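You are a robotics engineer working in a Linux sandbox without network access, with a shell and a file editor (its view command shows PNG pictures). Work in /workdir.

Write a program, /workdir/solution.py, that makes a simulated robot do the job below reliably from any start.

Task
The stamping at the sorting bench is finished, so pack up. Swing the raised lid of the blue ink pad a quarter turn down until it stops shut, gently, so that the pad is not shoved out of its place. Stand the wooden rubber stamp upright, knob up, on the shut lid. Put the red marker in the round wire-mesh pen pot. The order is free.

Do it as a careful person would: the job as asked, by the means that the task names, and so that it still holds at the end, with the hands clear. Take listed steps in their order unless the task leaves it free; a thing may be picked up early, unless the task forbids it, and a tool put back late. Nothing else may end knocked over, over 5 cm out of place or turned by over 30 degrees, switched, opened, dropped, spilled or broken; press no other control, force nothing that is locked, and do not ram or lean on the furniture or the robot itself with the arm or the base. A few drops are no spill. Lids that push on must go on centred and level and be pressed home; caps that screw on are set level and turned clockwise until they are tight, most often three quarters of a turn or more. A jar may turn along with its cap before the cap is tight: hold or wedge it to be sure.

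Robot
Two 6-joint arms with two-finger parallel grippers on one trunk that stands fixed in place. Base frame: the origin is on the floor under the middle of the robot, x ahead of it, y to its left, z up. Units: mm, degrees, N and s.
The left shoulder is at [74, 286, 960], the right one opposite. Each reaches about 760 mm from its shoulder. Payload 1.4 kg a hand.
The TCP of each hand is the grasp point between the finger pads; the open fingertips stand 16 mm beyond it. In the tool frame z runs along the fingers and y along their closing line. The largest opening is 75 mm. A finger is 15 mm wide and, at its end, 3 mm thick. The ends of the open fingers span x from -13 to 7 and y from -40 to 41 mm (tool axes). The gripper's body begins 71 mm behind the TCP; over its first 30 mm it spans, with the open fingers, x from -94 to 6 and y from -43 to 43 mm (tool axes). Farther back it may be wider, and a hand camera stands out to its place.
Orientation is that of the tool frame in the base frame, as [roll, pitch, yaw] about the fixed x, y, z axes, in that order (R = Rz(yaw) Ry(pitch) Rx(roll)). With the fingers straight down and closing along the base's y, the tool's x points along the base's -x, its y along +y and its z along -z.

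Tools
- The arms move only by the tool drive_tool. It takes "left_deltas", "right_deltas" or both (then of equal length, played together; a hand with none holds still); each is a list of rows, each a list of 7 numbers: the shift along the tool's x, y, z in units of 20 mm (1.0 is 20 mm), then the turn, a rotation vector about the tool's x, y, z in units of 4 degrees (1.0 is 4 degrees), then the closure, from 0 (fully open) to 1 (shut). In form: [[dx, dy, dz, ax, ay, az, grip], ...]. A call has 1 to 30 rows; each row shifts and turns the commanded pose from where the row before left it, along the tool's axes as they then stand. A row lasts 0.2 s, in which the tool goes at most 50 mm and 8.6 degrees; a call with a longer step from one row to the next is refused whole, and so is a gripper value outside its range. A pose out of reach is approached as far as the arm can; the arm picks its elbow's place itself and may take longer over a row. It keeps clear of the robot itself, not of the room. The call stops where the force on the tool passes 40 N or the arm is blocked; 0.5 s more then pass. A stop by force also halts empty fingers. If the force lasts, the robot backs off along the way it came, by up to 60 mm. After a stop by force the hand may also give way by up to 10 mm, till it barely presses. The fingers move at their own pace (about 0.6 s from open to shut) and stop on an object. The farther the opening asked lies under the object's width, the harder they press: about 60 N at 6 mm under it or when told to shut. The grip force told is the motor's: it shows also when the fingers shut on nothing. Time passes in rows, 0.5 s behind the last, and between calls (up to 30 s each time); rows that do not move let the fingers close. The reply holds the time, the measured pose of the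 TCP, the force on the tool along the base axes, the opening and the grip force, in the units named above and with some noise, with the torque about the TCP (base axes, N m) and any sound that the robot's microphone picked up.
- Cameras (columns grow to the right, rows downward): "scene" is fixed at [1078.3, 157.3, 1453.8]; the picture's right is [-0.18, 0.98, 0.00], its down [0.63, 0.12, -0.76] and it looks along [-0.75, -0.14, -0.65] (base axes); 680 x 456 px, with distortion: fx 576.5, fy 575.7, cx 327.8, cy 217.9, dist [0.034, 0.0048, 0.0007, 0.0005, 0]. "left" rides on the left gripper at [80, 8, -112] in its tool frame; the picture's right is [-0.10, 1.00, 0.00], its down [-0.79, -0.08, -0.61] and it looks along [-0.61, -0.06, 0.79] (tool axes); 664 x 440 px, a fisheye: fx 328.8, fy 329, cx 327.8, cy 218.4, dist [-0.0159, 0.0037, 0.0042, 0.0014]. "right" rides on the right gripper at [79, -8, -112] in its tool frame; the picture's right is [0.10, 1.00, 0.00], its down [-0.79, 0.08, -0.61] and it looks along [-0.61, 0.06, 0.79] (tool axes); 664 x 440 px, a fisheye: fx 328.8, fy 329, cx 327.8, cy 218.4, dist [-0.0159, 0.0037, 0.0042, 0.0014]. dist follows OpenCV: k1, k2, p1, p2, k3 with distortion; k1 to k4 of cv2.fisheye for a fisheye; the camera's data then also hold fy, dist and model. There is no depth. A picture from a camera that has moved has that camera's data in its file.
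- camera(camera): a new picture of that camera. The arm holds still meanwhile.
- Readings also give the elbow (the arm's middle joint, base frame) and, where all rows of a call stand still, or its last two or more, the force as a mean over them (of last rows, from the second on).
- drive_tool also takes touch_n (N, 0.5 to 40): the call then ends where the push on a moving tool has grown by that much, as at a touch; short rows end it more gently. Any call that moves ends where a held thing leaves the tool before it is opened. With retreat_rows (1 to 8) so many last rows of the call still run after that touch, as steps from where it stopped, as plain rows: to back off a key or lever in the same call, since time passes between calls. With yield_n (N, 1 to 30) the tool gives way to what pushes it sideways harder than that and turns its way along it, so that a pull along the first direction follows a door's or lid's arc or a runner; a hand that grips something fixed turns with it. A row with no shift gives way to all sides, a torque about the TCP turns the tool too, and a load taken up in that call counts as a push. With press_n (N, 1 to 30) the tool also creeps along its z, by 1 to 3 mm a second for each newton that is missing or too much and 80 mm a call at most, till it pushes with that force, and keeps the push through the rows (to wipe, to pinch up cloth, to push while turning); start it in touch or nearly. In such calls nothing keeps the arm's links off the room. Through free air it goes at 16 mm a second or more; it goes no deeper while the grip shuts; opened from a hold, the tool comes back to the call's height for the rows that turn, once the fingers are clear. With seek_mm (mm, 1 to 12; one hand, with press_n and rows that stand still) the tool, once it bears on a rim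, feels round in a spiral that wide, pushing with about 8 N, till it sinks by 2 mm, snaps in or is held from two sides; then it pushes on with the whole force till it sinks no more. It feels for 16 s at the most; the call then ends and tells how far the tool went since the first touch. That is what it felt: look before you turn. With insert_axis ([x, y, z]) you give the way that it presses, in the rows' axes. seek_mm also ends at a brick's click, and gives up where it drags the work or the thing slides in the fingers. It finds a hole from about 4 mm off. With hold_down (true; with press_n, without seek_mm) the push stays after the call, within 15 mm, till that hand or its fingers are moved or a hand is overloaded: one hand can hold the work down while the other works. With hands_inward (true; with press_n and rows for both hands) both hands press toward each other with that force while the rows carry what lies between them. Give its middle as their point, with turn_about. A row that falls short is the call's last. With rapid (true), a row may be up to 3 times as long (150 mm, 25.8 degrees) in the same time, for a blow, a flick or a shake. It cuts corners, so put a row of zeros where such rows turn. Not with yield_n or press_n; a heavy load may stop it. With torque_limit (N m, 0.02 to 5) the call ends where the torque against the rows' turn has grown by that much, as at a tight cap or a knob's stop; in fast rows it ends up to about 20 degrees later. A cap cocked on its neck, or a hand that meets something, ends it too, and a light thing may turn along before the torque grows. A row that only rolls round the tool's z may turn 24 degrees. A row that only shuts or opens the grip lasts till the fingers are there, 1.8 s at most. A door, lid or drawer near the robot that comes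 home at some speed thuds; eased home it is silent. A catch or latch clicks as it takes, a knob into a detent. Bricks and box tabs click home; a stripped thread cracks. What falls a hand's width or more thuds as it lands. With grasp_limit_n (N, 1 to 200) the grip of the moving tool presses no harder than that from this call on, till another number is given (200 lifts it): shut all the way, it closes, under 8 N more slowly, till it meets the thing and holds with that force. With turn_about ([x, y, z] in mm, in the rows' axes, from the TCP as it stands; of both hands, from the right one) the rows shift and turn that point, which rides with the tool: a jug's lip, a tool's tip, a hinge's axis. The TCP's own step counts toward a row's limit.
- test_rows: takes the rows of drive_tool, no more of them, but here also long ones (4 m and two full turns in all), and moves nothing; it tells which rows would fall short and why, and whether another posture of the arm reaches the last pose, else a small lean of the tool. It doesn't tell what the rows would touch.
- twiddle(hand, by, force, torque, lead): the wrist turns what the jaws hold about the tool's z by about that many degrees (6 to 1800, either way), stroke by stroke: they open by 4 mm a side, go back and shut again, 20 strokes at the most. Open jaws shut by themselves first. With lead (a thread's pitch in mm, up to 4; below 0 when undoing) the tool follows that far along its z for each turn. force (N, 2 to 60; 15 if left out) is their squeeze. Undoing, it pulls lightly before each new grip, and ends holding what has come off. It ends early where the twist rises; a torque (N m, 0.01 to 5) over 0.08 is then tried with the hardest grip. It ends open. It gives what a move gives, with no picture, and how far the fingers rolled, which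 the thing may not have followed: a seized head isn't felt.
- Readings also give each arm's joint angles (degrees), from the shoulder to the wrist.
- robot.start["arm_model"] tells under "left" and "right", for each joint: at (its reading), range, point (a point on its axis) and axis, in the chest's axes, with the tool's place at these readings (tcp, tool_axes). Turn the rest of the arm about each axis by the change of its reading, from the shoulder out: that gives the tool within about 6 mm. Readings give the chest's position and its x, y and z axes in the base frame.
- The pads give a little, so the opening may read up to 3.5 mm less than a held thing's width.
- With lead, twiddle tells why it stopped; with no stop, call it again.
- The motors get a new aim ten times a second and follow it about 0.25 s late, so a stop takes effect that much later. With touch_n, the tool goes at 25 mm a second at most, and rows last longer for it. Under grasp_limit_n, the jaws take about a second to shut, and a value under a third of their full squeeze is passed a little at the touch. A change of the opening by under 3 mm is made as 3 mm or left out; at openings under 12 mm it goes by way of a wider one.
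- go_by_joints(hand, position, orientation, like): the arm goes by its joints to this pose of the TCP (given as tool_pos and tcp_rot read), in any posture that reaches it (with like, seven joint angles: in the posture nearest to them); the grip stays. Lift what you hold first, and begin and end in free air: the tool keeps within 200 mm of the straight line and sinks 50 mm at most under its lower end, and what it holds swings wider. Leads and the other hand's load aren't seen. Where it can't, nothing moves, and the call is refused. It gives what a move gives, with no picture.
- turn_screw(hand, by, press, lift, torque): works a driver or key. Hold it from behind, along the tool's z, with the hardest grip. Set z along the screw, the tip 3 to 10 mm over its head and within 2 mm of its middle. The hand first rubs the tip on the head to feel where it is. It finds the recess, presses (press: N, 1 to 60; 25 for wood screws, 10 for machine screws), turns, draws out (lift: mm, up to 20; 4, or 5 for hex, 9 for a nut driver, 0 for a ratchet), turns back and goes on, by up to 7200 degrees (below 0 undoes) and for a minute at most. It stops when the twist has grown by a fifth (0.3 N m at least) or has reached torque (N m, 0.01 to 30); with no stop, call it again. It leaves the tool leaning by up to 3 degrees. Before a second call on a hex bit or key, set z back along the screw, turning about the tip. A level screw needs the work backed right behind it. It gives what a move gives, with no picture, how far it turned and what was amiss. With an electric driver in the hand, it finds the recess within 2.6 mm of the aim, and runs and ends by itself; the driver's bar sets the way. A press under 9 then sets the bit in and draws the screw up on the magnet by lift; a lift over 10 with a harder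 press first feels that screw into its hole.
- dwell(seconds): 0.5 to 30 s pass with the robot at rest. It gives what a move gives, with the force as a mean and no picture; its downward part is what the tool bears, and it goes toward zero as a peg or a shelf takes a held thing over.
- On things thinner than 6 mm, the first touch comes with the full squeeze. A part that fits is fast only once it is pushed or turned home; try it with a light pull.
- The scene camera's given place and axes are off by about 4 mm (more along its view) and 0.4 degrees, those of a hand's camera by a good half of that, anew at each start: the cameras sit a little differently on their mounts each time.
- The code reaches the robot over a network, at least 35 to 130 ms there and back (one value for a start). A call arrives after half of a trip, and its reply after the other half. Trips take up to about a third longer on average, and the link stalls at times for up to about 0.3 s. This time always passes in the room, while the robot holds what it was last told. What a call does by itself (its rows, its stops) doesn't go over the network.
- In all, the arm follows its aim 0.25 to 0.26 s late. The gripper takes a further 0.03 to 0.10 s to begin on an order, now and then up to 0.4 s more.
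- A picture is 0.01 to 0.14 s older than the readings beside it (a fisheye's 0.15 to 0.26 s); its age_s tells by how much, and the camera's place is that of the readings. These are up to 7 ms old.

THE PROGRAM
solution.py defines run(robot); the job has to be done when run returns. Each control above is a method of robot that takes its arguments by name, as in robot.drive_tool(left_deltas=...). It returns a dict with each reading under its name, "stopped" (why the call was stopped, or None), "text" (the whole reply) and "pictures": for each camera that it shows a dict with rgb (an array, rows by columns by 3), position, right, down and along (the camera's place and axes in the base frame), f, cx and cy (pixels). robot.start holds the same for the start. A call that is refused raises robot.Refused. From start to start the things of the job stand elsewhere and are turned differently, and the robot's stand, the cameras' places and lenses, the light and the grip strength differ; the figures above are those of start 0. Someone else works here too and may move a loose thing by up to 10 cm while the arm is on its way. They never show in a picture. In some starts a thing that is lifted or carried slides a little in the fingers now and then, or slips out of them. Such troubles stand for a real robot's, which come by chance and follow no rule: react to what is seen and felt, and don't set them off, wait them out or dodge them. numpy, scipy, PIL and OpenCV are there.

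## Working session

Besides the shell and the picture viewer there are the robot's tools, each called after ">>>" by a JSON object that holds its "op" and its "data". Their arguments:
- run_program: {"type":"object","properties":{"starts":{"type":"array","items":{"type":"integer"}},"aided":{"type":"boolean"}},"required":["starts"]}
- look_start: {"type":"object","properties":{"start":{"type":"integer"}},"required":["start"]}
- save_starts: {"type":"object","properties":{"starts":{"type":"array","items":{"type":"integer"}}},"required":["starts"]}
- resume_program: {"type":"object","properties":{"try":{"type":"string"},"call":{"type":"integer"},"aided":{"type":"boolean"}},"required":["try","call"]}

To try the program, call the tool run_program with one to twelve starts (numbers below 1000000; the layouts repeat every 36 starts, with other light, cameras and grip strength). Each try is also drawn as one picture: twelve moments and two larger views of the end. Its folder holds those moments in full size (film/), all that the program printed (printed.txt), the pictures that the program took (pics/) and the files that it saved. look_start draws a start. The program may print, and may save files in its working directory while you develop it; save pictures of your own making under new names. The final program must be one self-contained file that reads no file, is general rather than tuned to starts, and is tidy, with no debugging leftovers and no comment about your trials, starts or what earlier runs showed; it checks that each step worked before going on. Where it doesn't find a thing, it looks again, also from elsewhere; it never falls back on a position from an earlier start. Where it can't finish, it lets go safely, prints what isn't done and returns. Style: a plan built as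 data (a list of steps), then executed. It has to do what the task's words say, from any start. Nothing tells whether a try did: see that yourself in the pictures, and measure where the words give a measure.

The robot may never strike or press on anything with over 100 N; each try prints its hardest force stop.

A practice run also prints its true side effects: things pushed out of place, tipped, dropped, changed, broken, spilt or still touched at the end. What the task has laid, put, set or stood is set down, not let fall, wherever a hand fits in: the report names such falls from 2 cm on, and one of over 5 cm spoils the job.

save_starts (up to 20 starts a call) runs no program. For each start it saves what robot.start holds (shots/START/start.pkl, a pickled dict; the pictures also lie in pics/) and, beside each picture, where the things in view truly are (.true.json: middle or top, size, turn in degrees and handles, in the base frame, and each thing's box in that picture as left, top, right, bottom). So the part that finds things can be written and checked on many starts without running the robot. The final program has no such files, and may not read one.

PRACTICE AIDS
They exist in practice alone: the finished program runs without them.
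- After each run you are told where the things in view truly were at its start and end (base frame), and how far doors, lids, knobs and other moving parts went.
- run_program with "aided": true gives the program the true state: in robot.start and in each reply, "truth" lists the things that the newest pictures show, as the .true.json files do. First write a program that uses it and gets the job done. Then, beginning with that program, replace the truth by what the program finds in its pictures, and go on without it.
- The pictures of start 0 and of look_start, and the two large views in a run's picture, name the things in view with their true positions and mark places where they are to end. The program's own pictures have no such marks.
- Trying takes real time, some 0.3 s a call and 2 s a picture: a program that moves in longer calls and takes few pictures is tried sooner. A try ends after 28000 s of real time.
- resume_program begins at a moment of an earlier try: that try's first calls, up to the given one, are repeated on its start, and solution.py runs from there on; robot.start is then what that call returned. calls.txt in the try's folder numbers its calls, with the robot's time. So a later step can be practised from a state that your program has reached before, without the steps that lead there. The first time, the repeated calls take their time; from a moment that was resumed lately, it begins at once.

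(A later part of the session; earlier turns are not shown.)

```bash
cd /workdir && cat src/e_plan.py
```

```text
# ---------------------------------------------------------------- planning

BENCH, BARRED = "bench", 1000.0
CLUTTER_HEIGHT, ROUTE_LIFTS = 70.0, (0, 25, 55, 95, 150)
ROBOT_FRONT = np.array([450 * Y, -450 * Y, 250 * X])
PUSH_RADIUS, PUSH_START = 52.0, OPEN_PAD.lid_angle + 42
RAISE_ANGLES, IN_PLACE = np.linspace(180, 80, 19), 18.0
# Places on a flat lid's low walls (x, y in the pad's frame), each wall's heading, and how far it may pivot in a pinch.
LID_WALLS = np.array([*product([-34, 0, 34], [106], [0], [6, 11]), *product([-53.5, 53.5], [82], [90], [0])])
GOAL, ENTRY = 0, 1


class Things(dict):
    """The last sighting of each thing, by name."""

    def __missing__(self, name):
        raise Setback(f"the {name} was not found")


class Area:
    """The convex hull of points, seen from above."""

    def __init__(self, points):
        self.edges = ConvexHull(np.vstack(points)[:, :2]).equations

    def beyond(self, points):
        return (points[..., :2] @ self.edges[:, :2].T + self.edges[:, 2]).max(-1)


def heading_of(direction):
    return np.degrees(np.arctan2(direction[1], direction[0]))


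def tip_depth(axes):
    """How far the fingertips reach below the TCP."""
    return -(axes[..., 2, :] @ (FINGERTIP * [1, 0, 1]).T).min(-1)


def tips_at(points, axes):
    """Tool poses with the fingertips' ends over the points, and their lowest corners level with them."""
    return Pose(points - axes @ [0, 0, 16.0] * [1, 1, 0] + tip_depth(axes)[..., None] * Z, axes)


def push_stances(bearing, hinge):
    """The choices for the tool's axes, each with a shift along the hinge, and a cost for each."""
    swing, pitch, roll, shift = grid(range(-60, 61, 20), range(0, 61, 10), range(-90, 91, 30), [0, -34, 34])
    cost = np.square(pitch / 45) + np.square(swing / 120) + np.square(roll / 120) + abs(shift) / 3
    return Pose(np.outer(shift, hinge), hand_axes(bearing + swing, pitch, roll)), cost


def best_of(plans):
    """The first item of each plan is its cost."""
    return min(plans, key=lambda plan: plan[0], default=[np.inf])


def cheapest(plans, what):
    plan = best_of(plans)
    if plan[0] >= BARRED:
        raise Setback(f"there is no free way to {what}")
    return plan[1:]


class Planner:
    """Rates an arm's poses by how near they come to its joints' ends, to the things around and to what has failed."""

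    def __init__(self, arm, things, other_arm=()):
        self.arm, self.things = arm, things
        self.robot = TRUNK + [Ball(ball[:3], ball[3] + 8) for ball in other_arm]
        seen = [*things.values(), arm.load.origin] if arm.load else things.values()
        corners = [thing.place + (thing.shape.span + 40) * turn(Z, range(0, 360, 45)) @ X for thing in seen]
        self.among_things, self.uncluttered = Area(corners or [ROBOT_FRONT]), Area([*corners, ROBOT_FRONT])

    def clearance(self, balls, but=()):
        points = balls[..., :3]
        gaps = [solid.distance(points) for solid in self.robot]
        if BENCH not in but:
            gaps.append(points[..., 2] - BENCH_Z)
        for name, thing in self.things.items():
            if name not in but:
                gaps += [solid.distance(thing.pose.inner(points)) for solid in thing.shape.solids]
        return (np.min(gaps, axis=0) - balls[..., 3]).min(-1)

    def trespass(self, balls):
        """How deep balls dip into the clutter that may stand beyond the things of the job."""
        depths = np.minimum(self.uncluttered.beyond(balls), BENCH_Z + CLUTTER_HEIGHT - balls[..., 2])
        return np.maximum(depths + balls[..., 3], 0).max(-1)

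    def crowding(self, poses, opening, touching=(), load=None):
        """A cost for how near each pose comes to anything. Only fingertips and load may near what is named."""
        hand, links = self.arm.linkage.balls(self.arm.linkage.inverse(self.arm.as_read(poses))[0], opening)
        held = (load.shape.name,) if load else ()
        gaps = [self.clearance(hand[:, :2 * TIP_BALLS], (*touching, *held)),
                self.clearance(hand[:, 2 * TIP_BALLS:], held),
                self.clearance(links[:, 4:], held),
                np.linalg.norm(links[..., :3] - hand[:, -1:, :3], axis=-1).min(-1) - links[0, 0, 3] - hand[0, -1, 3]]
        if load:
            gaps.append(self.clearance(carried(poses, load.balls), (*touching, *held)))
        cost = np.square(np.maximum(28 - np.array(gaps), 0) / 12).sum(0) + np.square(self.trespass(hand) / 15)
        return cost + BARRED * (np.min(gaps, axis=0) < 1)

    def strain(self, poses, opening, touching=(), load=None):
        """The whole cost of each pose, BARRED or more where it won't do. A load is best kept over the bench."""
        slack = self.arm.linkage.inverse(self.arm.as_read(poses))[1]
        cost, able = np.square(np.maximum(16 - slack, 0) / 7) + BARRED * (slack < 1.5), slack > -1
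        cost[~able] += BARRED
        shunned = sum(price * (np.linalg.norm(poses.axes - axes, axis=(-2, -1)) < 0.45)
                      for axes, price in self.arm.shunned)
        cost += np.maximum(shunned - 1, 0)
        if load:
            cost += np.square(np.maximum(self.among_things.beyond(carried(poses, load.balls).mean(-2)) + 30, 0) / 30)
        if able.any():
            cost[able] += self.crowding(poses[able], opening, touching, load)
        return cost

    def route(self, end, opening):
        """A fine path to a pose: up, across (straight or by the joints) and down, as low as is safe.
        On the way across the hand trails below its aim and a load may hang low, so that part needs the most room."""
        start, linkage, shares = self.arm.pose, self.arm.linkage, np.linspace(0, 1, 25)
        options, droop = [], 28 if self.arm.load else 8
        for rise, fall, by_joints in product(ROUTE_LIFTS, ROUTE_LIFTS, (False, True)):
            a, b = self.arm.eased(start.shifted(rise * Z)), end.shifted(fall * Z)
            first, last = linkage.inverse(Pose.join(a, b))[0]
            across = linkage.forward(first + np.outer(shares, last - first))[0] if by_joints else a.toward(b, shares)
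            path = Pose.join(start.toward(a, shares[:-1:4]), across, b.toward(end, shares[4::4]))
            costs = self.strain(path, opening, (), self.arm.load)
            gone, left = (separation(path, pose) for pose in (start, end))
            excess = costs - np.maximum(costs[0] * (gone < 90), costs[-1] * (left < 12))
            if abs(np.diff(linkage.inverse(path)[0], axis=0)).max() < 25:
                risk = min(self.crowding(across.shifted(-droop * Z), opening, (), self.arm.load).max(), 10)
                options.append((2 * excess.max() + 12 * risk + (rise + fall) / 60 + 0.4 * by_joints, path))
        return cheapest(options, f"move the {self.arm.side} hand")[0]

    def vantage(self, near, thing):
        """The cost and the pose, close to the one given and with its axes, from which the hand sees a thing best.
        A thing that has just been missed is looked for from elsewhere."""
        x, y, z = grid(np.arange(-140, 141, 20), np.arange(-140, 141, 20), np.arange(0, 121, 20))
        opening = self.arm.width if self.arm.load else OPEN
        poses, lens = near.shifted(np.column_stack([x, y, z])), self.arm.lens(opening, self.arm.load)
        lens.blind = cv2.dilate(lens.blind.astype(np.uint8), np.ones((31, 31))) > 0
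        outline = thing.pose.outer(thing.shape.template(thing.pose.inner((near @ lens.camera).at), 12).points)
        points = poses.inverse().outer(outline)
        seen = lens.sees(points) & ~CROSSBEAM.covers((poses @ lens.camera).at[:, None], outline, False)
        sight = lens.camera.inner(points.mean(1))
        cost = np.interp(seen.mean(1), [0, 0.6, 1], [25, 3.2, 0])
        cost += 3 * (1 - unit(sight)[:, 2]) + np.maximum(185 - np.linalg.norm(sight, axis=1), 0) / 25
        way = np.linalg.norm(poses.at - self.arm.pose.at, axis=1)
        cost += (np.hypot(x, y) + z) / 100 + way / 500 + 12 * (thing.score == 0) * (way < 70)
        best = np.argsort(cost)[:400]
        cost = cost[best] + self.strain(poses[best], opening, (), self.arm.load)
        return cost.min(), poses[best[cost.argmin()]]

    def without_lid(self):
        return Planner(self.arm, {**self.things, Pad.name: self.things[Pad.name]._replace(shape=SHUT_PAD)})

    def push(self):
        """The cost and the stance of the best way to swing the lid shut."""
        pad = self.things[Pad.name]
        stances, cost = push_stances(heading_of(pad.place - self.arm.base), pad.pose.axes[:, 0])
        path = push_path(pad.pose, stances, np.linspace(PUSH_START, 0, 6))
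        cost += self.without_lid().strain(path, 0, (Pad.name, BENCH)).max(1) + self.strain(path[:, 0], 0, (Pad.name,))
        cost += self.strain(path[:, 0].shifted(50 * Z), 0)
        flanks = FLANKS @ np.swapaxes(stances.axes, 1, 2)
        overhang = np.max(flanks @ -pad.pose.axes[:, 1] / np.maximum(flanks[..., 2], 1), axis=1)
        cost += 1.5 * np.square(np.maximum(overhang, 0))
        return cost.min(), stances[cost.argmin()]

    def lead(self, paths, cost, opening, lid_angles, goal, sink):
        """The best of the tool's paths that hold the lid, while the pad is led to a goal in its own frame.
        Its cost, the path, the first opening and the goal. The path's end sinks, to bear the pad onto the bench."""
        pad, touching = self.things[Pad.name].pose, (Pad.name, BENCH)
        pads = ORIGIN.toward(goal.pose, np.linspace(0, 1, len(paths.at)))
        paths = pads[:, None] @ paths
        cost = cost + self.strain(pad @ paths[0], opening, touching)
        cost += self.strain(pad @ paths[0].shifted(40 * Z), opening)
        cost += self.without_lid().strain(pad @ paths[3::3], 0, touching).max(0)
        cost += np.minimum(self.without_lid().strain(pad @ paths[-1].backed(30), 0, touching), 15)
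        lids = pads @ with_lid(lid_angles) @ Pose(Pad.WIDTH * Y)
        gaps = self.clearance(np.hstack([carried(pad @ frames, Pad.balls) for frames in (pads, lids)]), touching)
        path = paths[:, cost.argmin()].shifted(np.outer(ramp(np.linspace(0, 1, len(pads.at)), 0.65, 0.9), -sink * Z))
        return cost.min() + BARRED * (gaps.min() < min(gaps[0] - 1, 4)), path, opening, goal

    # Below, home is the pose at which the pad is to end, in the frame that it has now.

    def foresee(self, leads, sequel, home):
        """The best of some leads, counting the cost of what has to follow each."""
        pad, best = self.things[Pad.name].pose, (np.inf,)
        for cost, path, opening, goal in sorted(leads, key=lambda lead: lead[0]):
            if cost < min(best[0] - 10, BARRED):
                later = Planner(self.arm, {**self.things, Pad.name: goal._replace(pose=pad @ goal.pose)})
                best = best_of([best, (cost + sequel(later, goal.pose.inverse() @ home), path, opening, goal)])
        return best

    def raise_lid(self, home):
        """The best way to stand a flat lid up. Where the wrist couldn't follow it round, the pad swivels meanwhile."""
        paths, cost = raise_paths()
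        leads = [self.lead(paths, cost + abs(yaw) / 5, 28.0, RAISE_ANGLES, Sighting(OPEN_PAD, slid(0, 0, yaw)), 15)
                 for yaw in range(-80, 81, 10)]
        return self.foresee(leads, Planner.cost_to_go, home)

    def raise_or_slide(self, home):
        """The same, unless it is better first to slide the flat pad to where that is easier."""
        pad, (paths, cost), direct = self.things[Pad.name].pose, raise_paths(), self.raise_lid(home)
        if direct[0] < 80:
            return direct
        goals = [slid(*slide) for slide in product([-40, 0, 40], [-80, -40, 0, 40], [-40, 0, 40])]
        pinches = paths[[0] * len(RAISE_ANGLES)]
        leads = [self.lead(pinches, cost + separation(goal, ORIGIN) / 4, 28.0, 180, Sighting(FLAT_PAD, goal), 3)
                 for goal in goals if self.among_things.beyond((pad @ goal).at) < -60]
        return best_of([direct, self.foresee(leads, lambda later, home: later.raise_lid(home)[0], home)])

    def move_pad(self, goal):
        """The best way to lead the pad by the top of its upright lid, leant forward so that it can't fall back."""
        x, flip, pitch = grid([-30, 0, 30], [0, 180], range(-35, 51, 5))
        lids = with_lid(np.interp(range(19), [0, 6], [85, 76]))
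        pinches = tips_at(np.outer(x, X) + lids[0].outer([0, 92, 4]), turn(X, 5) @ hand_axes(flip, pitch))
        paths, cost = (lids @ lids[0].inverse())[:, None] @ pinches, np.square(pitch / 35) + abs(x) / 30
        return self.lead(paths, cost, 50.0, 80, Sighting(OPEN_PAD, goal), 9)

    def cost_to_go(self, home):
        return min(15 + self.move_pad(home)[0], 3 * astray(home)) if astray(home) > IN_PLACE else 0

    def move_pad_home(self, home):
        """All the way, or a part of it where that is easier."""
        stops = [ORIGIN.toward(home, [0.5])[0], Pose(home.at), Pose(np.zeros(3), home.axes)]
        leads = [self.move_pad(stop) for stop in [home, *(stop for stop in stops if astray(stop) > IN_PLACE)]]
        return self.foresee(leads, Planner.cost_to_go, home)

    def set_down(self, errand, load, as_held=False):
        """The cost and the number of the best of an errand's goals for a load, or of those that need little turning."""
        goals, entries, cost = errand.goals(self.things)
        hands = goals @ load.pose.inverse()
        if errand.target != BENCH:
            cost = cost + BARRED * (hands.axes[:, 2] @ self.arm.camera.axes[:, 2] > np.sin(np.radians(errand.gaze)))
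        if as_held:
            turns = angle_between(hands, self.arm.pose)
            cost = cost + np.square(turns / 20) + BARRED * (turns > 40)
        cost = cost + self.strain(entries @ load.pose.inverse(), errand.free, (errand.target,), load)
        able = cost < BARRED
        if able.any():
            cost[able] += self.strain(hands[able], errand.free, (errand.target, BENCH), load)
            cost[able] += self.strain(hands[able].backed(45), errand.free, (errand.name,)) / 2
            cost[able] += angle_between(goals[able], load.origin.pose) / 120
        return cost.min(), cost.argmin()

    def carry(self, errand):
        """The cost of the best way to run an errand, the number of its grasp, and the opening to come with."""
        thing, best = self.things[errand.name], (np.inf, 0, OPEN)
        grasps, grasp_cost = errand.grasps(thing.pose)
        for opening, extra in zip(errand.openings, (0, 5)):
            cost = grasp_cost + extra + self.strain(grasps, opening, (errand.name, BENCH))
            cost += self.strain(grasps.shifted(45 * Z), opening, (errand.name,))
            for i in np.argsort(cost)[:120]:
                if cost[i] >= min(best[0] - 1, BARRED):
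                    break
                held = grasps[i].inverse() @ thing.pose
                best = min(best, (cost[i] + self.set_down(errand, Load(thing, held, held))[0], i, opening))
        return best


def slid(x, y, swivel):
    return Pose([x, y, 0], turn(Z, swivel))


def astray(home):
    """How far the pad is from its home, in mm; a degree counts for more."""
    return max(np.linalg.norm(home.at), 1.5 * angle_between(home, ORIGIN))


def push_path(pad, stances, angles):
    """Tool poses that take the shut fingertips over the back of the lid, for each stance and lid angle."""
    angles = np.radians(angles)[:, None]
    arc = pad.outer([0, Pad.HALF_WIDTH, Pad.TOP] + PUSH_RADIUS * (np.sin(angles) * Z - np.cos(angles) * Y))
    return tips_at(arc + stances.at[..., None, :], stances.axes[..., None, :, :])


def with_lid(angles):
    """The frame that rides with the lid, in the pad's frame. While the lid lies flat, the two are one."""
    hinge = Pose([0, Pad.HALF_WIDTH, Pad.HINGE_Z])
    return hinge @ Pose(np.zeros(3), turn(X, 180 - np.asarray(angles, float))) @ hinge.inverse()


def raise_paths():
    """Tool poses in the pad's frame that take a pinched wall of the lid round the hinge, and a cost for each path."""
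    wall, flip, pitch = grid(range(len(LID_WALLS)), [0, 180], range(-45, 51, 5))
    x, y, heading, pivot = LID_WALLS[wall.astype(int)].T
    pinches = tips_at(np.outer(x, X) + np.outer(y, Y) + Z, hand_axes(heading + flip, pitch))
    tips = with_lid(RAISE_ANGLES).outer(pinches.outer(16 * Z))
    axes = with_lid(np.maximum(RAISE_ANGLES[:, None], RAISE_ANGLES[-1] + pivot)).axes @ pinches.axes
    return Pose(tips - 16 * axes[..., 2], axes), np.square(pitch / 35) + pivot / 2 + 15 * (heading > 0)


# The choices for taking a thing: tool poses and a cost for each.

def stamp_grasps(stamp):
    """Round the knob and square to the stem, a little deep; no deeper than the bench lets the fingertips go."""
    heading, pitch = grid(range(0, 360, 15), range(-30, 61, 10))
    axes, knob = hand_axes(heading, pitch), stamp.outer(Stamp.KNOB)
    at = knob + 4 * axes[:, :, 2] + 7 * axes[:, :, 0]
    at[:, 2] = np.maximum(at[:, 2], BENCH_Z + 1 + tip_depth(axes))
    skew = abs(axes[:, :, 1] @ stamp.axes[:, 2])
    return Pose(at, axes), np.square(pitch / 45) + (pitch < 0) + 40 * np.square(skew) + BARRED * (skew > 0.25)


def marker_grasps(marker):
    """Across the barrel near either end, with the fingertips on the bench."""
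    along, pitch, flip = grid([24, 34, 44, 78, 112], np.arange(-40, 41, 5), [0, 180])
    axes = hand_axes(heading_of(marker.axes[:, 2]) + flip, pitch)
    at = marker.outer(np.outer(along, Z)) - 11 * axes[:, :, 2]
    at[:, 2] = BENCH_Z + tip_depth(axes)
    return Pose(at, axes), np.square(pitch / 45) + np.minimum(abs(along - 34) / 30, 1)


# The choices for setting it down: its poses there, those from which it is lowered, and a cost for each.

def on_lid(things):
    """The stamp upright on the lid, best in its middle and with the block along the pad."""
    x, y, yaw = grid([0, -20, 20], [0, -11, 11], range(0, 360, 15))
    goals = things[Pad.name].pose @ Pose(np.outer(x, X) + np.outer(y, Y) + Pad.TOP * Z, turn(Z, yaw))
    return goals, goals.shifted(25 * Z), (3 + abs(y)) * np.square(np.sin(np.radians(yaw))) + np.hypot(x, 2 * y)


def in_pot(things):
    """The marker on the pot's floor, either end down and near upright; it enters by the middle of the rim."""
    lean, bearing, spin, flip = grid([0, 9, 18], range(0, 360, 45), range(0, 360, 15), [0, 1])
    lean, bearing, spin, flip = (column[(lean > 0) | (bearing == 0)] for column in (lean, bearing, spin, flip))
    pot, axes = things[Pot.name].pose.at, turn(Z, bearing) @ turn(Y, lean) @ turn(Z, spin)
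    ends = Pose(np.outer(flip, Z) * Marker.LENGTH, turn(X, 180 * flip))
    feet = pot + 4 * Z - axes[:, :, 2] * [1, 1, 0] * Pot.HEIGHT / 2
    return Pose(feet, axes) @ ends, Pose(pot + (Pot.HEIGHT + 24) * Z, axes) @ ends, np.square(lean / 14)


def on_bench(things, origin, near):
    """A thing as it lay but shifted and turned, on the bench between the other things, best near a given place."""
    places = [origin.place] + [thing.place for name, thing in things.items() if name != origin.shape.name]
    between = [(a + b + c) / 3 for a, b, c in combinations_with_replacement(places, 3)]
    spots = np.array([origin.place, *between]) * [1, 1, 0]
    spot, yaw = grid(range(len(spots)), range(0, 360, 45))
    spots = spots[spot.astype(int)]
    goals = Pose(spots, turn(Z, yaw)) @ origin.pose.shifted(-origin.place * [1, 1, 0])
    return goals, goals.shifted(35 * Z), np.hypot(*(spots - near)[:, :2].T) / 50


# How a thing is taken and where it goes; how far up the hand's camera may gaze and still see that place;
# the openings to take it (usually, and in a tight spot) and to let it go; its width in the grip;
# and how it may lie once it has been handled.
Errand = namedtuple("Errand", "name grasps target goals gaze openings free width forms")
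MARKER_TO_POT = Errand(Marker.name, marker_grasps, Pot.name, in_pot, -20, (44.0, 28.0), 36.0, (8.0, 19.0), [MARKER])
STAMP_TO_LID = Errand(Stamp.name, stamp_grasps, Pad.name, on_lid, 16, (66.0, 50.0), 56.0, (24.0, 37.0),
                      [STAMP, STAMP_ON_SIDE, STAMP_ON_END])
ERRANDS = {errand.name: errand for errand in (MARKER_TO_POT, STAMP_TO_LID)}
```

```bash
cd /workdir && cat mkres.py; cat devlog.py; cat src/d_arm.py
```

```text
"""mkres.py RUN:START n exp.py... : solution.py that resumes with the beliefs held after call n"""
import subprocess
from show import *
run, n = sys.argv[1], int(sys.argv[2]); L = load(run)
e = [e for e in L['views'] if e['n'] > n][0]
def lst(x): return x.tolist() if isinstance(x, np.ndarray) else [lst(i) for i in x] if isinstance(x, (list, tuple)) else {k: lst(v) for k, v in x.items()} if isinstance(x, dict) else float(x) if isinstance(x, np.floating) else x
arms = {}
for side, d in e['arms'].items():
    ms = [m for m in L['moves'] if m['side'] == side and m['n'] <= n]
    arms[side] = dict(tilt=d['tilt'], sag=d['sag'], aim=ms[-1]['aim'] if ms else None, last=bool(ms) and ms[-1]['n'] == n)
src = f'''
STATE = {lst(dict(things=e['things'], arms=arms))!r}
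def _resumed(robot):
    job = Job(robot)
    for k, s in STATE['things'].items(): job.things[k] = Sighting(globals()[s[0]], Pose(*s[1]), s[2])
    for a in job.arms:
        d = STATE['arms'][a.side]; a.tilt, a.sag, a.opening = np.array(d['tilt']), d['sag'], min(a.width, OPEN)
        if d['aim']: a.aim = Pose(*d['aim'])
        if d['last']: job.arm = a
    return job
def _state(job):
    r = job.robot.robot.camera(camera='scene'); T = {{t['name']: t for t in r['truth']}}
    p = T.get('ink pad', dict(centre=[0, 0, 0], yaw=0))
    return np.array(p['centre']), p['yaw'], T.get('ink pad lid', {{}}).get('now'), p.get('tilt')
def _say(job, a, tag):
    b = _state(job); _print(tag, '#', job.robot.n, job.arm.side, 'lid', b[2], 'pad', ((b[0] - a[0]) @ turn(Z, a[1])).round(), (b[1] - a[1] + 180) % 360 - 180, 'tilt', b[3], 'trail', (job.arm.reading.at - job.arm.aim.at).round(), 'w', job.arm.width)
'''
open('v/res.py', 'w').write(src + ''.join(open(f).read() for f in sys.argv[3:]))
subprocess.run(['./mk.sh', 'v/res.py'])


# ======== development only
import pickle, time, traceback, sys
LOG = dict(views=[], moves=[], notes=[])
def _pp(p): return (np.array(p.at), np.array(p.axes))
def _sn(shape): return [k for k in 'OPEN_PAD LEANING_PAD FLAT_PAD SHUT_PAD MARKER POT FULL_POT STAMP STAMP_ON_LID STAMP_ON_SIDE STAMP_ON_END'.split() if globals()[k] is shape][0]
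def _where(): return [f.name for f in traceback.extract_stack() if f.name in Job.__dict__ or f.name in ('lower', 'settle', 'grip')]
def _sg(s): return s and (_sn(s.shape), _pp(s.pose), s.score, s.tilt, s.sag)
class _Spy:
    def __init__(s, robot):
        s.robot, s.start, s.Refused, s.n, s.t = robot, robot.start, robot.Refused, 0, 0
        if len(s.start['pictures']) < 3: s.start = dict(s.start, pictures={c: s.camera(camera=c)['pictures'][c] for c in ('left', 'right', 'scene')})
    def camera(s, **k):
        s.n += 1; r = s.robot.camera(**k); s.last = r; s.t = r.get('t', s.t); return r
    def drive_tool(s, **k):
        s.n += 1; r = s.robot.drive_tool(**k); s.t = r['t']
        side = 'left' if 'left_deltas' in k else 'right'
        a = [x for x in JOB.arms if x.side == side][0]; aim = a.aim
        for row in k[side + '_deltas']: aim = aim @ Pose(np.array(row[:3]) * 20, Rotation.from_rotvec(np.array(row[3:6]) * 4, degrees=True).as_matrix())
        LOG['moves'].append(dict(n=s.n, t=r['t'], side=side, aim=_pp(aim), rows=len(k[side + '_deltas']), pos=r[side + '_tool_pos'], rot=r[side + '_tcp_rot'], F=r[side + '_contact_force'], T=r[side + '_wrist_torque'],
            w=r[side + '_gripper_width'], g=r[side + '_grasp_force'], q=r[side + '_joint angles'], stopped=r['stopped'], where=_where(),
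            extra={k: v for k, v in r.items() if not k.startswith(('left_', 'right_', 'right joints', 'left joints', 'chest')) and k not in ('text', 't', 'stopped', 'truth', 'pictures')}))
        return r
    def __getattr__(s, n): return getattr(s.robot, n)
_init = Job.__init__
def _i(self, robot):
    global JOB; JOB = self; _init(self, robot)
Job.__init__ = _i
_view = Job.view
def _v(self, arm=None):
    v = _view(self, arm)
    p = dict(v.picture); p['rgb'] = cv2.imencode('.png', np.asarray(p['rgb'], np.uint8))[1]
    v.entry = dict(n=self.robot.n, t=self.robot.t, cam=arm.side if arm else 'scene', picture=p, tcp=v.tcp, camera=_pp(v.camera), likeliest=v.likeliest, blind=np.packbits(v.blind), truth=self.robot.last.get('truth'), finds=[], notes=[],
        arms={a.side: dict(reading=_pp(a.reading), pose=_pp(a.pose), tilt=a.tilt, sag=a.sag, width=a.width, angles=a.angles, load=a.load and (_sn(a.load.shape), _pp(a.load.pose), _pp(a.load.grasped))) for a in self.arms},
        things={n: _sg(s) for n, s in self.things.items()}, where=_where())
    LOG['views'].append(v.entry); return v
Job.view = _v
def _wrap(name):
    f = getattr(View, name)
    def w(self, *a):
        r = f(self, *a)
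        if hasattr(self, 'entry'):
            if name == 'area': self.entry['notes'].append(f'area {r:.0f}')
            else:
                old = a[0] if name == 'find_again' else None
                self.entry['finds'].append(dict(kind=name, old=_sg(old), new=_sg(r[0] if name == 'find_any' and r else r or None), camera=_pp(self.camera), tcp=self.tcp, share=old and self.share_seen(old.shape, old.pose), offset=old and r and r.offset(old), all=self._all)); 
        self._all = []
        return r
    setattr(View, name, w)
for _n in ('find_again', 'find_any', 'area'): _wrap(_n)
_find = View.find
def _f(self, *a):
    r = _find(self, *a); self._all = getattr(self, '_all', []) + [_sg(x) for x in r]; return r
View.find = _f
_settle = Arm.settle
def settle(self, target, within):
    try: _settle(self, target, within)
    finally: LOG.setdefault('settle', []).append((JOB.robot.n, _where(), self.pose.at - target.at, angle_between(self.pose, target)))
Arm.settle = settle
_lower = Arm.lower
def lower(self, *a, **k):
    r = _lower(self, *a, **k); LOG.setdefault('lower', []).append((JOB.robot.n, _where(), self.load and self.load.shape.name, r)); return r
Arm.lower = lower
_print = print
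def print(*a):
    LOG['notes'].append((JOB.robot.n, JOB.robot.t, ' '.join(map(str, a)))); _print(f'#{JOB.robot.n} t{JOB.robot.t:.0f}', *a)
_run = run
def run(robot):
    try: _run(_Spy(robot))
    except Exception: traceback.print_exc(file=sys.stdout)
    finally: pickle.dump(LOG, open('log.pkl', 'wb'))


# ---------------------------------------------------------------- the arms

OPEN, FULL_GRIP = 75.0, 200
# The corners of the shut fingertips, and the ways in which the fingers' flanks run up from them.
FINGERTIP = np.array(list(product([7, -8], [3, -3], [16])), float)
FLANKS = np.array([[7, 0, -36], [-34, 0, -36], [0, 12, -36], [0, -12, -36]], float)
# Balls (x, y, z, radius) in the tool frame. A finger's y counts from its inner face; its first few are its tip.
FINGER_BALLS = np.array([[2, 2, 11, 5], [-4, 2, 10, 5], [-3, 3, 0, 9], [-8, 4, -15, 14], [-7, 8, -34, 15],
                         [-28, 6, -36, 13], [-8, 11, -57, 17], [-36, 10, -56, 15], [-60, 9, -58, 14],
                         [-83, 9, -60, 13]], float)
TIP_BALLS = 4
HAND_BALLS = np.array([*product([-18, -44, -70], [-24, 24], [-86], [24]), [-44, 0, -120, 32], [-44, 0, -166, 34],
                       [10, 0, -123, 10], [35, 0, -123, 10], [60, 0, -123, 12], [89, 0, -123, 24]], float)
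FINGER_HULL = np.array([[9, -1, 18], [9, 5, 18], [-10, -1, 16],
                        [8, 23, -55], [8, 25, -65], [8, -1, -65], [-60, -1, -65]], float)
PALM_HULL = np.array(list(product([2, -94], [-46, 0, 46], [-69, -101])), float)
PALM_FACE, PALM_TINT = np.array(list(product([-4, -80], [-36, 36], [-72, -95])), float), np.array([1.08, 1, 0.89])


class Setback(Exception):
    """A step didn't go as planned; it may be tried again."""


def hand_axes(heading, pitch, roll=0.0):
    """Fingers down, leaning by pitch toward the heading; with no roll they close along a level line."""
    return turn(Z, heading) @ turn(Y, -np.asarray(pitch, float)) @ np.diag([-1.0, 1, -1]) @ turn(Z, roll)


def both_fingers(points, opening):
    mirrored = [points.copy(), points.copy()]
    for finger, side in zip(mirrored, (1, -1)):
        finger[:, 1] = side * (finger[:, 1] + opening / 2)
    return mirrored


def carried(poses, balls):
    middles = poses.outer(balls[:, :3])
    return np.concatenate([middles, np.broadcast_to(balls[:, 3:], (*middles.shape[:-1], 1))], axis=-1)


class Load(namedtuple("Load", "origin grasped pose")):
    """A thing in the hand: where it lay, its pose in the hand when it was grasped, and now."""

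    @property
    def shape(self):
        return self.origin.shape

    @property
    def balls(self):
        return carried(self.pose, self.shape.balls)


class Linkage:
    """An arm's kinematics: a yaw, three parallel pitch joints, then the wrist's yaw and roll."""
    JOINTS = [0, 1, 3, 4, 5, 6]
    SQUARE = np.array([0, 0, 90, 0, 90, 0.0])
    # Near the ends of the wrist's yaw, its roll falls into line with its pitch and the arm would flip.
    MARGINS = np.outer([0, 0, 0, 0, 8, 0], [1, -1])

    def __init__(self, start, side):
        model = start["arm_model"][side]
        chest = Pose(start["chest position"], np.transpose(start["chest axes"]))
        self.zero, self.range = np.array(model["at"])[self.JOINTS], np.array(model["range"])[self.JOINTS] + self.MARGINS
        self.points = chest.outer(np.array(model["point"])[self.JOINTS])
        self.axes = np.array(model["axis"])[self.JOINTS] @ chest.axes.T
        self.tool = chest @ Pose(model["tcp"], Rotation.from_matrix(np.transpose(model["tool_axes"])).as_matrix())
        self.tool, self.points, self.axes = self.forward(self.SQUARE)
        self.zero = self.SQUARE
        self.wrist = np.array([*self.points[4, :2], self.points[5, 2]])

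    def forward(self, angles):
        """The tool's pose, and each joint's point and axis."""
        moved, points, axes = ORIGIN, [], []
        for point, axis, angle in zip(self.points, self.axes, np.moveaxis(angles - self.zero, -1, 0)):
            rotation = turn(axis, angle)
            moved = moved @ Pose(point - rotation @ point, rotation)
            points.append(moved.outer(point))
            axes.append(moved.axes @ axis)
        return moved @ self.tool, np.stack(points, -2), np.stack(axes, -2)

    def inverse(self, poses):
        """Joint angles for tool poses, and by how many degrees they stay inside their ranges."""
        moved = poses @ self.tool.inverse()
        x, y, z = np.moveaxis(moved.outer(self.wrist) - self.points[0], -1, 0)
        yaw = np.degrees(np.arctan2(y, x))
        m = turn(Z, -yaw) @ moved.axes
        pitch = np.arctan2(-m[..., 2, 0], m[..., 0, 0])
        swing, roll = np.arcsin(np.clip(m[..., 1, 0], -1, 1)), np.arctan2(-m[..., 1, 2], m[..., 1, 1])
        shoulder, upper, fore, hand = np.diff([*self.points[:4], self.wrist], axis=0) @ [1, 0, 1j]
        span = np.hypot(x, y) + 1j * z - shoulder - hand * np.exp(-1j * pitch)
        stretch_left = abs(upper) + abs(fore) - abs(span)
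        span *= 1 + np.minimum(stretch_left - 3, 0) / abs(span)
        cosine = (abs(span) ** 2 + abs(upper) ** 2 - abs(fore) ** 2) / (2 * abs(span) * abs(upper))
        elbow = abs(upper) * span / abs(span) * np.exp(1j * np.arccos(np.clip(cosine, -1, 1)))
        first, second = np.angle(upper / elbow), np.angle(fore / (span - elbow))
        turns = np.degrees(np.stack([np.radians(yaw), first, second - first, pitch - second, swing, roll], -1))
        angles = self.zero + turns * np.sign(np.sum(self.axes * [Z, Y, Y, Y, Z, X], axis=1))
        slack = np.minimum(angles - self.range[:, 0], self.range[:, 1] - angles).min(-1)
        return angles, np.where(abs(cosine) < 1, np.minimum(slack, 0.7 * (stretch_left - 8)), -90)

    def within_reach(self, poses, margin=0.5):
        """The same poses, or ones near by that the joints allow. The tool rather leans than leaves its place."""
        for _ in range(4):
            angles = np.clip(self.inverse(poses)[0], self.range[:, 0] + margin, self.range[:, 1] - margin)
            allowed = self.forward(angles)[0]
            poses = Pose(poses.at, allowed.axes)
        return allowed

    def balls(self, angles, opening):
        """Balls that hold the hand (fingertips first, camera last) and balls that hold the arm behind it."""
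        tool, points, axes = self.forward(angles)
        fingers = np.stack(both_fingers(FINGER_BALLS, opening), axis=1).reshape(-1, 4)
        motor = points[..., 4, :] + 25 * axes[..., 4, :] * np.sign(self.axes[4, 2])
        links = [points[..., i, :] * (1 - share) + points[..., i + 1, :] * share
                 for i in (1, 2) for share in (0.2, 0.4, 0.6, 0.8, 1)]
        middles = np.stack([*links, motor], -2)
        return carried(tool, np.vstack([fingers, HAND_BALLS])), np.insert(middles, 3, 42.0, axis=-1)


class Arm:
    """One arm: where it is read to be, where it is told to be, and what it holds."""

    def __init__(self, robot, side):
        self.robot, self.side, self.linkage = robot, side, Linkage(robot.start, side)
        self.base, self.picture = self.linkage.points[0], robot.start["pictures"][side]
        self.tilt, self.sag, self.opening, self.load, self.pressing = np.eye(3), 0.0, OPEN, None, False
        self.shunned = []  # Tool axes that have had their chance, each with a cost for using them again.
        self.read(robot.start)
        self.aim = self.reading
        self.camera = self.reading.inverse() @ camera_pose(self.picture)
        outward = 50 * np.sign(self.base[1])
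        self.home = Pose([*(self.base + 270 * turn(Z, outward) @ X)[:2], 1020], hand_axes(outward, 15))

    def read(self, reply):
        axes = Rotation.from_euler("xyz", reply[f"{self.side}_tcp_rot"], degrees=True).as_matrix()
        self.reading = Pose(reply[f"{self.side}_tool_pos"], axes)
        self.angles = np.array(reply[f"{self.side}_joint angles"])[Linkage.JOINTS]
        self.width, self.upthrust = reply[f"{self.side}_gripper_width"], reply[f"{self.side}_contact_force"][2]

    @property
    def pose(self):
        """The reading, set right by the tilt and sag that the hand's camera has shown."""
        return Pose(self.reading.at - self.sag * Z, self.tilt @ self.reading.axes)

    @property
    def parked(self):
        return np.linalg.norm(self.pose.at - self.home.at) < 45

    def as_read(self, poses):
        return Pose(poses.at + self.sag * Z, self.tilt.T @ poses.axes)

    def eased(self, pose):
        """A pose near by that keeps the joints a little off their ends."""
        read = self.linkage.within_reach(self.as_read(pose), 5)
        return Pose(read.at - self.sag * Z, self.tilt @ read.axes)

    def learn(self, sighting):
        self.tilt, self.sag = sighting.tilt @ self.tilt, self.sag + sighting.sag

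    def balls(self):
        balls = self.linkage.balls(self.angles, self.width)
        return np.vstack([*balls, carried(self.pose, self.load.balls)] if self.load else balls)

    def lens(self, opening, load=None):
        """The hand's camera in the tool frame, blind where the fingers and a load are in its way."""
        lens = Lens(self.picture, self.camera)
        lens.hide_hulls([*both_fingers(FINGER_HULL, opening), PALM_HULL])
        if load:
            lens.hide_balls(load.balls + [0, 0, 0, 2])
        return lens

    def drive(self, aims, openings=None, **options):
        """One row for each aim. Where the robot stops or falls short, its next rows count from where it has got to."""
        openings, fell_short = np.broadcast_to(self.opening if openings is None else openings, len(aims.at)), False
        for first in range(0, len(openings), 30):
            batch = range(first, min(first + 30, len(openings)))
            steps = [(aims[i - 1] if i else self.aim).inverse() @ aims[i] for i in batch]
            rows = [[*step.at / 20, *turn_vector(step.axes) / 4, 1 - openings[i] / OPEN]
                    for i, step in zip(batch, steps)]
            reply = self.robot.drive_tool(**{f"{self.side}_deltas": np.array(rows).tolist()}, **options)
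            self.read(reply)
            self.aim, self.opening = aims[batch[-1]], float(openings[batch[-1]])
            trouble, fell_short = reply["stopped"], fell_short or any("out of reach" in key for key in reply)
            if trouble or fell_short:
                self.aim = self.reading
            elif separation(self.reading, self.aim) > 50 and not self.pressing:
                trouble = "it lags far behind"
                self.relax()
            if self.load and self.width < 5:
                trouble, self.load = f"the {self.load.shape.name} slipped out", None
            if trouble:
                raise Setback(f"the {self.side} arm stopped short: {trouble}")

    def follow(self, path, speed, opening=None):
        """Take the aim along a fine path, at most speed mm a row, easing in and out."""
        path = Pose.join(self.aim, path)
        steps = path[:-1].inverse() @ path[1:]
        sizes = np.maximum(np.linalg.norm(steps.at, axis=1) / speed, angle_between(steps, ORIGIN) / 5)
        clock = np.concatenate([[0], np.cumsum(sizes + 1e-6)])
        count = int(np.ceil(1.3 * clock[-1]))
        time = np.arange(1, count + 1) / count
        progress = time - 0.3 * np.sin(2 * np.pi * time) / (2 * np.pi)
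        marks = np.interp(clock[-1] * progress, clock, np.arange(len(clock)))
        before = np.minimum(marks.astype(int), len(sizes) - 1)
        aims = Pose.join(*(path[i].toward(path[i + 1], [mark - i]) for i, mark in zip(before, marks)))
        self.drive(self.linkage.within_reach(aims), opening)

    def aim_for(self, poses):
        """The aims that bring the hand to poses near by, given how it trails its aim now."""
        return Pose(poses.at + self.aim.at - self.pose.at, poses.axes @ self.pose.axes.T @ self.aim.axes)

    def line(self, target, speed=15, opening=None):
        self.follow(self.aim_for(target), speed, opening)

    def settle(self, target, within):
        """Go to a pose near by, and make up for the joints' friction until the reading is there."""
        for _ in range(6):
            self.line(target)
            if self.reading.at[2] - self.aim.at[2] > 24:
                self.relax()
                raise Setback(f"the {self.side} hand has come down on something")
            if np.linalg.norm(self.pose.at - target.at) < within or np.linalg.norm(self.reading.at - self.aim.at) > 27:
                break
        if np.hypot(*(self.pose.at - target.at)[:2]) > 12:
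            raise Setback(f"the {self.side} hand can't get to its place")

    def lower(self, touch, beyond, push=6):
        """Go down in short steps to where the hand or its load should touch, and at most so far beyond.
        Where it stays behind its aim, take the pressure off and tell how much higher than foreseen that is."""
        free, sinking = 0.0, True
        while (height := self.pose.at[2] - touch.at[2]) > -beyond:
            step = np.clip(height / 3, 3, 8)
            aside = np.clip(0.5 * (touch.at - self.pose.at), -step / 2, step / 2) * [1, 1, 0] * (sinking and height > 3)
            self.line(self.pose.shifted(aside - step * Z), 8)
            trail, sinking = self.reading.at[2] - self.aim.at[2], height - (self.pose.at[2] - touch.at[2]) > 0.6 * step
            if sinking:
                free = trail
            elif trail > max(free, 8) + push or (trail > free + 3 and self.upthrust > 12):
                height = self.pose.at[2] - touch.at[2]
                self.line(self.pose.shifted((trail - 3) * Z), 8)
                return height
        return -np.inf

    def relax(self):
        """Bring the aim back to where the hand is."""
        self.pressing = True
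        try:
            self.follow(self.reading, np.clip(separation(self.reading, self.aim) / 12, 8, 35))
        finally:
            self.pressing = False

    def grip(self, opening, rows, **options):
        """Move the fingers over so many rows, and give them time to get there."""
        openings = [*np.linspace(self.opening, opening, rows + 1)[1:], opening]
        self.drive(Pose.join(*[self.aim] * len(openings)), openings, **options)
```

```bash
cd /workdir && awk '{printf "%s %s %s | ", $1,$2,substr($4,1,3)} END{print ""}' runs/098_start128/calls.txt | cut -c1-6000; ls runs/098_start128/pics | grep png | tr '\n' ' '
```

```text
1 4.0 dri | 2 7.7 dri | 3 7.8 cam | 4 25.9 dri | 5 26.0 cam | 6 34.8 dri | 7 34.8 cam | 8 36.0 cam | 9 43.2 dri | 10 43.2 cam | 11 44.4 cam | 12 52.1 dri | 13 52.2 cam | 14 53.4 cam | 15 58.6 cam | 16 66.3 dri | 17 66.4 cam | 18 67.6 cam | 19 74.0 dri | 20 74.1 cam | 21 75.3 cam | 22 79.6 dri | 23 81.2 dri | 24 81.3 cam | 25 82.5 cam | 26 86.8 dri | 27 86.9 cam | 28 88.1 cam | 29 95.3 dri | 30 95.4 cam | 31 102.8 dri | 32 102.8 cam | 33 103.9 cam | 34 107.9 cam | 35 111.9 dri | 36 111.9 cam | 37 137.4 dri | 38 137.4 cam | 39 138.6 cam | 40 163.5 dri | 41 165.3 dri | 42 165.3 cam | 43 166.4 cam | 44 170.0 dri | 45 170.8 dri | 46 170.8 cam | 47 171.9 cam | 48 175.4 dri | 49 176.4 dri | 50 177.2 dri | 51 177.9 dri | 52 178.7 dri | 53 179.4 dri | 54 180.2 dri | 55 180.9 dri | 56 182.0 dri | 57 182.8 dri | 58 185.4 dri | 59 188.8 dri | 60 190.0 dri | 61 191.2 dri | 62 191.9 dri | 63 193.5 dri | 64 196.1 dri | 65 199.6 dri | 66 199.7 cam | 67 202.0 cam | 68 206.7 dri | 69 206.7 cam | 70 207.8 cam | 71 212.0 cam | 72 216.7 dri | 73 216.7 cam | 74 218.4 cam | 75 220.6 dri | 76 222.1 dri | 77 222.2 cam | 78 223.6 cam | 79 225.6 dri | 80 226.4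 dri | 81 226.4 cam | 82 227.9 cam | 83 229.8 dri | 84 230.5 dri | 85 231.3 dri | 86 232.0 dri | 87 232.8 dri | 88 233.6 dri | 89 234.3 dri | 90 235.1 dri | 91 236.0 dri | 92 236.1 cam | 93 237.5 cam | 94 240.7 dri | 95 242.8 dri | 96 242.9 cam | 97 250.6 dri | 98 250.6 cam | 99 252.0 cam | 100 256.8 dri | 101 256.9 cam | 102 258.1 cam | 103 259.9 dri | 104 260.8 dri | 105 261.8 dri | 106 262.7 dri | 107 263.7 dri | 108 264.6 dri | 109 265.6 dri | 110 266.6 dri | 111 267.5 dri | 112 268.5 dri | 113 269.5 dri | 114 270.4 dri | 115 271.4 dri | 116 272.3 dri | 117 273.1 dri | 118 273.9 dri | 119 274.6 dri | 120 275.5 dri | 121 276.2 dri | 122 277.0 dri | 123 277.7 dri | 124 278.7 dri | 125 278.7 cam | 126 280.0 cam | 127 282.3 dri | 128 284.7 dri | 129 286.6 dri | 130 288.0 dri | 131 295.0 dri | 132 297.2 dri | 133 297.2 cam | 134 298.6 cam | 135 299.6 cam | 136 301.1 cam | 137 302.7 cam | 138 309.5 dri | 139 309.5 cam | 140 323.6 cam | 141 332.7 dri | 142 334.3 dri | 143 334.3 cam | 144 335.3 cam | 145 352.6 dri | 146 358.4 dri | 147 358.5 cam | 148 359.4 cam | 149 362.8 dri | 150 362.9 cam | 151 363.9 cam | 152 367.6 dri | 153 368.5 dri | 154 369.3 dri | 155 370.1 dri | 156 370.9 dri | 157 371.6 dri | 158 372.4 dri | 159 373.1 dri | 160 373.9 dri | 161 376.7 dri | 162 380.4 dri | 163 381.2 dri | 164 382.3 dri | 165 383.1 dri | 166 384.7 dri | 167 387.2 dri | 168 394.2 dri | 169 395.3 dri | 170 395.4 cam | 171 397.7 cam | 172 404.4 dri | 173 404.4 cam | 174 405.4 cam | 175 409.5 cam | 176 413.6 dri | 177 413.7 cam | 178 434.2 dri | 179 434.3 cam | 180 435.1 cam | 181 453.7 dri | 182 460.5 dri | 183 460.5 cam | 184 461.4 cam | 185 464.7 dri | 186 464.7 cam | 187 465.6 cam | 188 468.8 dri | 189 469.8 dri | 190 470.5 dri | 191 471.3 dri | 192 472.0 dri | 193 472.8 dri | 194 473.6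 dri | 195 474.3 dri | 196 475.3 dri | 197 476.0 dri | 198 481.8 dri | 199 485.1 dri | 200 486.5 dri | 201 487.6 dri | 202 488.4 dri | 203 490.0 dri | 204 492.5 dri | 205 495.4 dri | 206 495.5 cam | 207 503.0 dri | 208 503.1 cam | 209 503.9 cam | 210 510.0 dri | 211 511.8 dri | 212 511.8 cam | 213 512.8 cam | 214 516.4 dri | 215 518.1 dri | 216 518.2 cam | 217 524.7 dri | 218 524.7 cam | 219 525.9 cam | 220 530.5 cam | 221 535.1 dri | 222 535.1 cam | 223 563.7 dri | 224 563.8 cam | 225 564.7 cam | 226 591.5 dri | 227 594.7 dri | 228 594.8 cam | 229 595.7 cam | 230 599.5 dri | 231 600.2 dri | 232 600.3 cam | 233 601.2 cam | 234 604.7 dri | 235 605.6 dri | 236 606.4 dri | 237 607.2 dri | 238 607.9 dri | 239 608.7 dri | 240 609.5 dri | 241 610.2 dri | 242 611.2 dri | 243 612.1 dri | 244 618.4 dri | 245 621.6 dri | 246 622.7 dri | 247 623.9 dri | 248 624.6 dri | 249 626.2 dri | 250 628.8 dri | 251 631.9 dri | 252 632.0 cam | 253 641.4 dri | 254 644.0 dri | 255 644.0 cam | 256 645.1 cam | 257 652.0 dri | 258 654.2 dri | 259 654.3 cam | 260 655.3 cam | 261 659.0 dri | 262 659.0 cam | 263 660.0 cam | 264 663.7 dri | 265 664.7 dri | 266 665.5 dri | 267 666.3 dri | 268 667.1 dri | 269 667.8 dri | 270 668.6 dri | 271 669.4 dri | 272 670.3 dri | 273 671.1 dri | 274 672.2 dri | 275 678.2 dri | 276 679.1 dri | 277 680.3 dri | 278 681.1 dri | 279 682.6 dri | 280 684.8 dri | 281 691.4 dri | 282 691.4 cam | 283 697.4 dri | 284 697.5 cam | 285 698.5 cam | 286 703.7 dri | 287 705.5 dri | 288 705.5 cam | 289 706.5 cam | 290 709.8 dri | 291 710.6 dri | 292 711.4 dri | 293 711.4 cam | 294 712.4 cam | 295 717.1 dri | 296 717.9 dri | 297 718.9 dri | 298 719.6 dri | 299 723.4 dri | 300 728.0 dri | 301 728.9 dri | 302 730.1 dri | 303 730.8 dri | 304 732.4 dri | 305 733.8 dri | 306 738.3 dri | 307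 738.4 cam | 308 743.0 dri | 309 743.1 cam | 310 744.1 cam | 311 749.9 dri | 312 751.9 dri | 313 752.0 cam | 314 753.0 cam | 315 756.4 dri | 316 756.5 cam | 317 757.7 cam | 318 761.0 dri | 319 762.0 dri | 320 762.8 dri | 321 766.5 dri | 322 768.3 dri | 323 769.3 dri | 324 770.5 dri | 325 771.2 dri | 326 772.8 dri | 327 774.2 dri | 328 777.6 dri | 329 777.6 cam | 330 782.1 dri | 331 782.1 cam | 332 783.3 cam | 333 787.1 cam | 334 790.8 dri | 335 790.9 cam | 336 792.0 cam | 337 795.8 cam | 338 801.7 dri | 339 801.7 cam | 340 802.8 cam | 341 805.8 dri | 342 809.5 dri | 343 809.5 cam | 344 810.8 cam | 345 812.8 dri | 346 813.5 dri | 347 813.6 cam | 348 814.8 cam | 349 816.5 dri | 350 817.3 dri | 351 818.2 dri | 352 818.3 cam | 353 819.4 cam | 354 823.0 dri | 355 825.2 dri | 356 825.2 cam | 357 833.3 dri | 358 834.7 dri | 359 834.7 cam | 360 835.5 cam | 361 840.4 dri | 362 840.4 cam | 363 841.2 cam | 364 843.2 dri | 365 844.2 dri | 366 845.0 dri | 367 845.7 dri | 368 846.5 dri | 369 847.2 dri | 370 848.0 dri | 371 848.8 dri | 372 849.5 dri | 373 850.3 dri | 374 851.2 dri | 375 851.3 cam | 376 852.1 cam | 377 854.8 dri | 378 856.6 dri | 379 858.5 dri | 380 859.9 dri | 381 864.5 dri | 382 864.6 cam | 383 869.2 dri | 
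000_left.png 000_right.png 000_scene.png 004_scene.png 007_right.png 010_scene.png 011_right.png 014_scene.png 015_scene.png 018_scene.png 019_right.png 020_scene.png 023_scene.png 024_right.png 027_scene.png 028_right.png 032_scene.png 033_right.png 036_scene.png 037_right.png 040_scene.png 043_scene.png 044_right.png 045_scene.png 047_scene.png 050_scene.png 051_right.png 055_scene.png 056_right.png 059_scene.png 060_right.png 081_scene.png 082_scene.png 084_scene.png 085_right.png 086_scene.png 088_scene.png 089_right.png 092_scene.png 093_right.png 096_scene.png 097_right.png 107_scene.png 108_right.png 111_scene.png 113_scene.png 114_right.png 116_scene.png 117_right.png 141_scene.png 142_right.png 150_scene.png 151_right.png 152_scene.png 153_scene.png 154_scene.png 156_scene.png 157_scene.png 160_scene.png 161_right.png 165_scene.png 166_right.png 168_scene.png 169_right.png 189_scene.png 190_scene.png 192_scene.png 193_right.png 194_scene.png 196_scene.png 198_scene.png 199_right.png 203_scene.png 204_right.png 206_scene.png 207_right.png 227_scene.png 229_scene.png 230_right.png 233_scene.png 234_right.png 237_scene.png 239_scene.png 240_right.png 241_scene.png 243_scene.png 246_scene.png 247_right.png 251_scene.png 252_right.png 255_scene.png 256_right.png 276_scene.png 279_scene.png 280_right.png 283_scene.png 284_right.png 286_scene.png 287_right.png 306_scene.png 308_scene.png 309_right.png 312_scene.png 313_right.png 317_scene.png 318_right.png 331_scene.png 333_scene.png 334_right.png 337_scene.png 338_right.png 340_scene.png 341_right.png 353_scene.png 355_scene.png 356_right.png 357_scene.png 359_scene.png 360_right.png 361_scene.png 363_scene.png 364_right.png 367_scene.png 368_right.png 371_scene.png 372_right.png 376_scene.png 377_right.png 380_scene.png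 383_scene.png 384_right.png 386_scene.png 387_right.png 399_scene.png 400_right.png 406_right.png 
```

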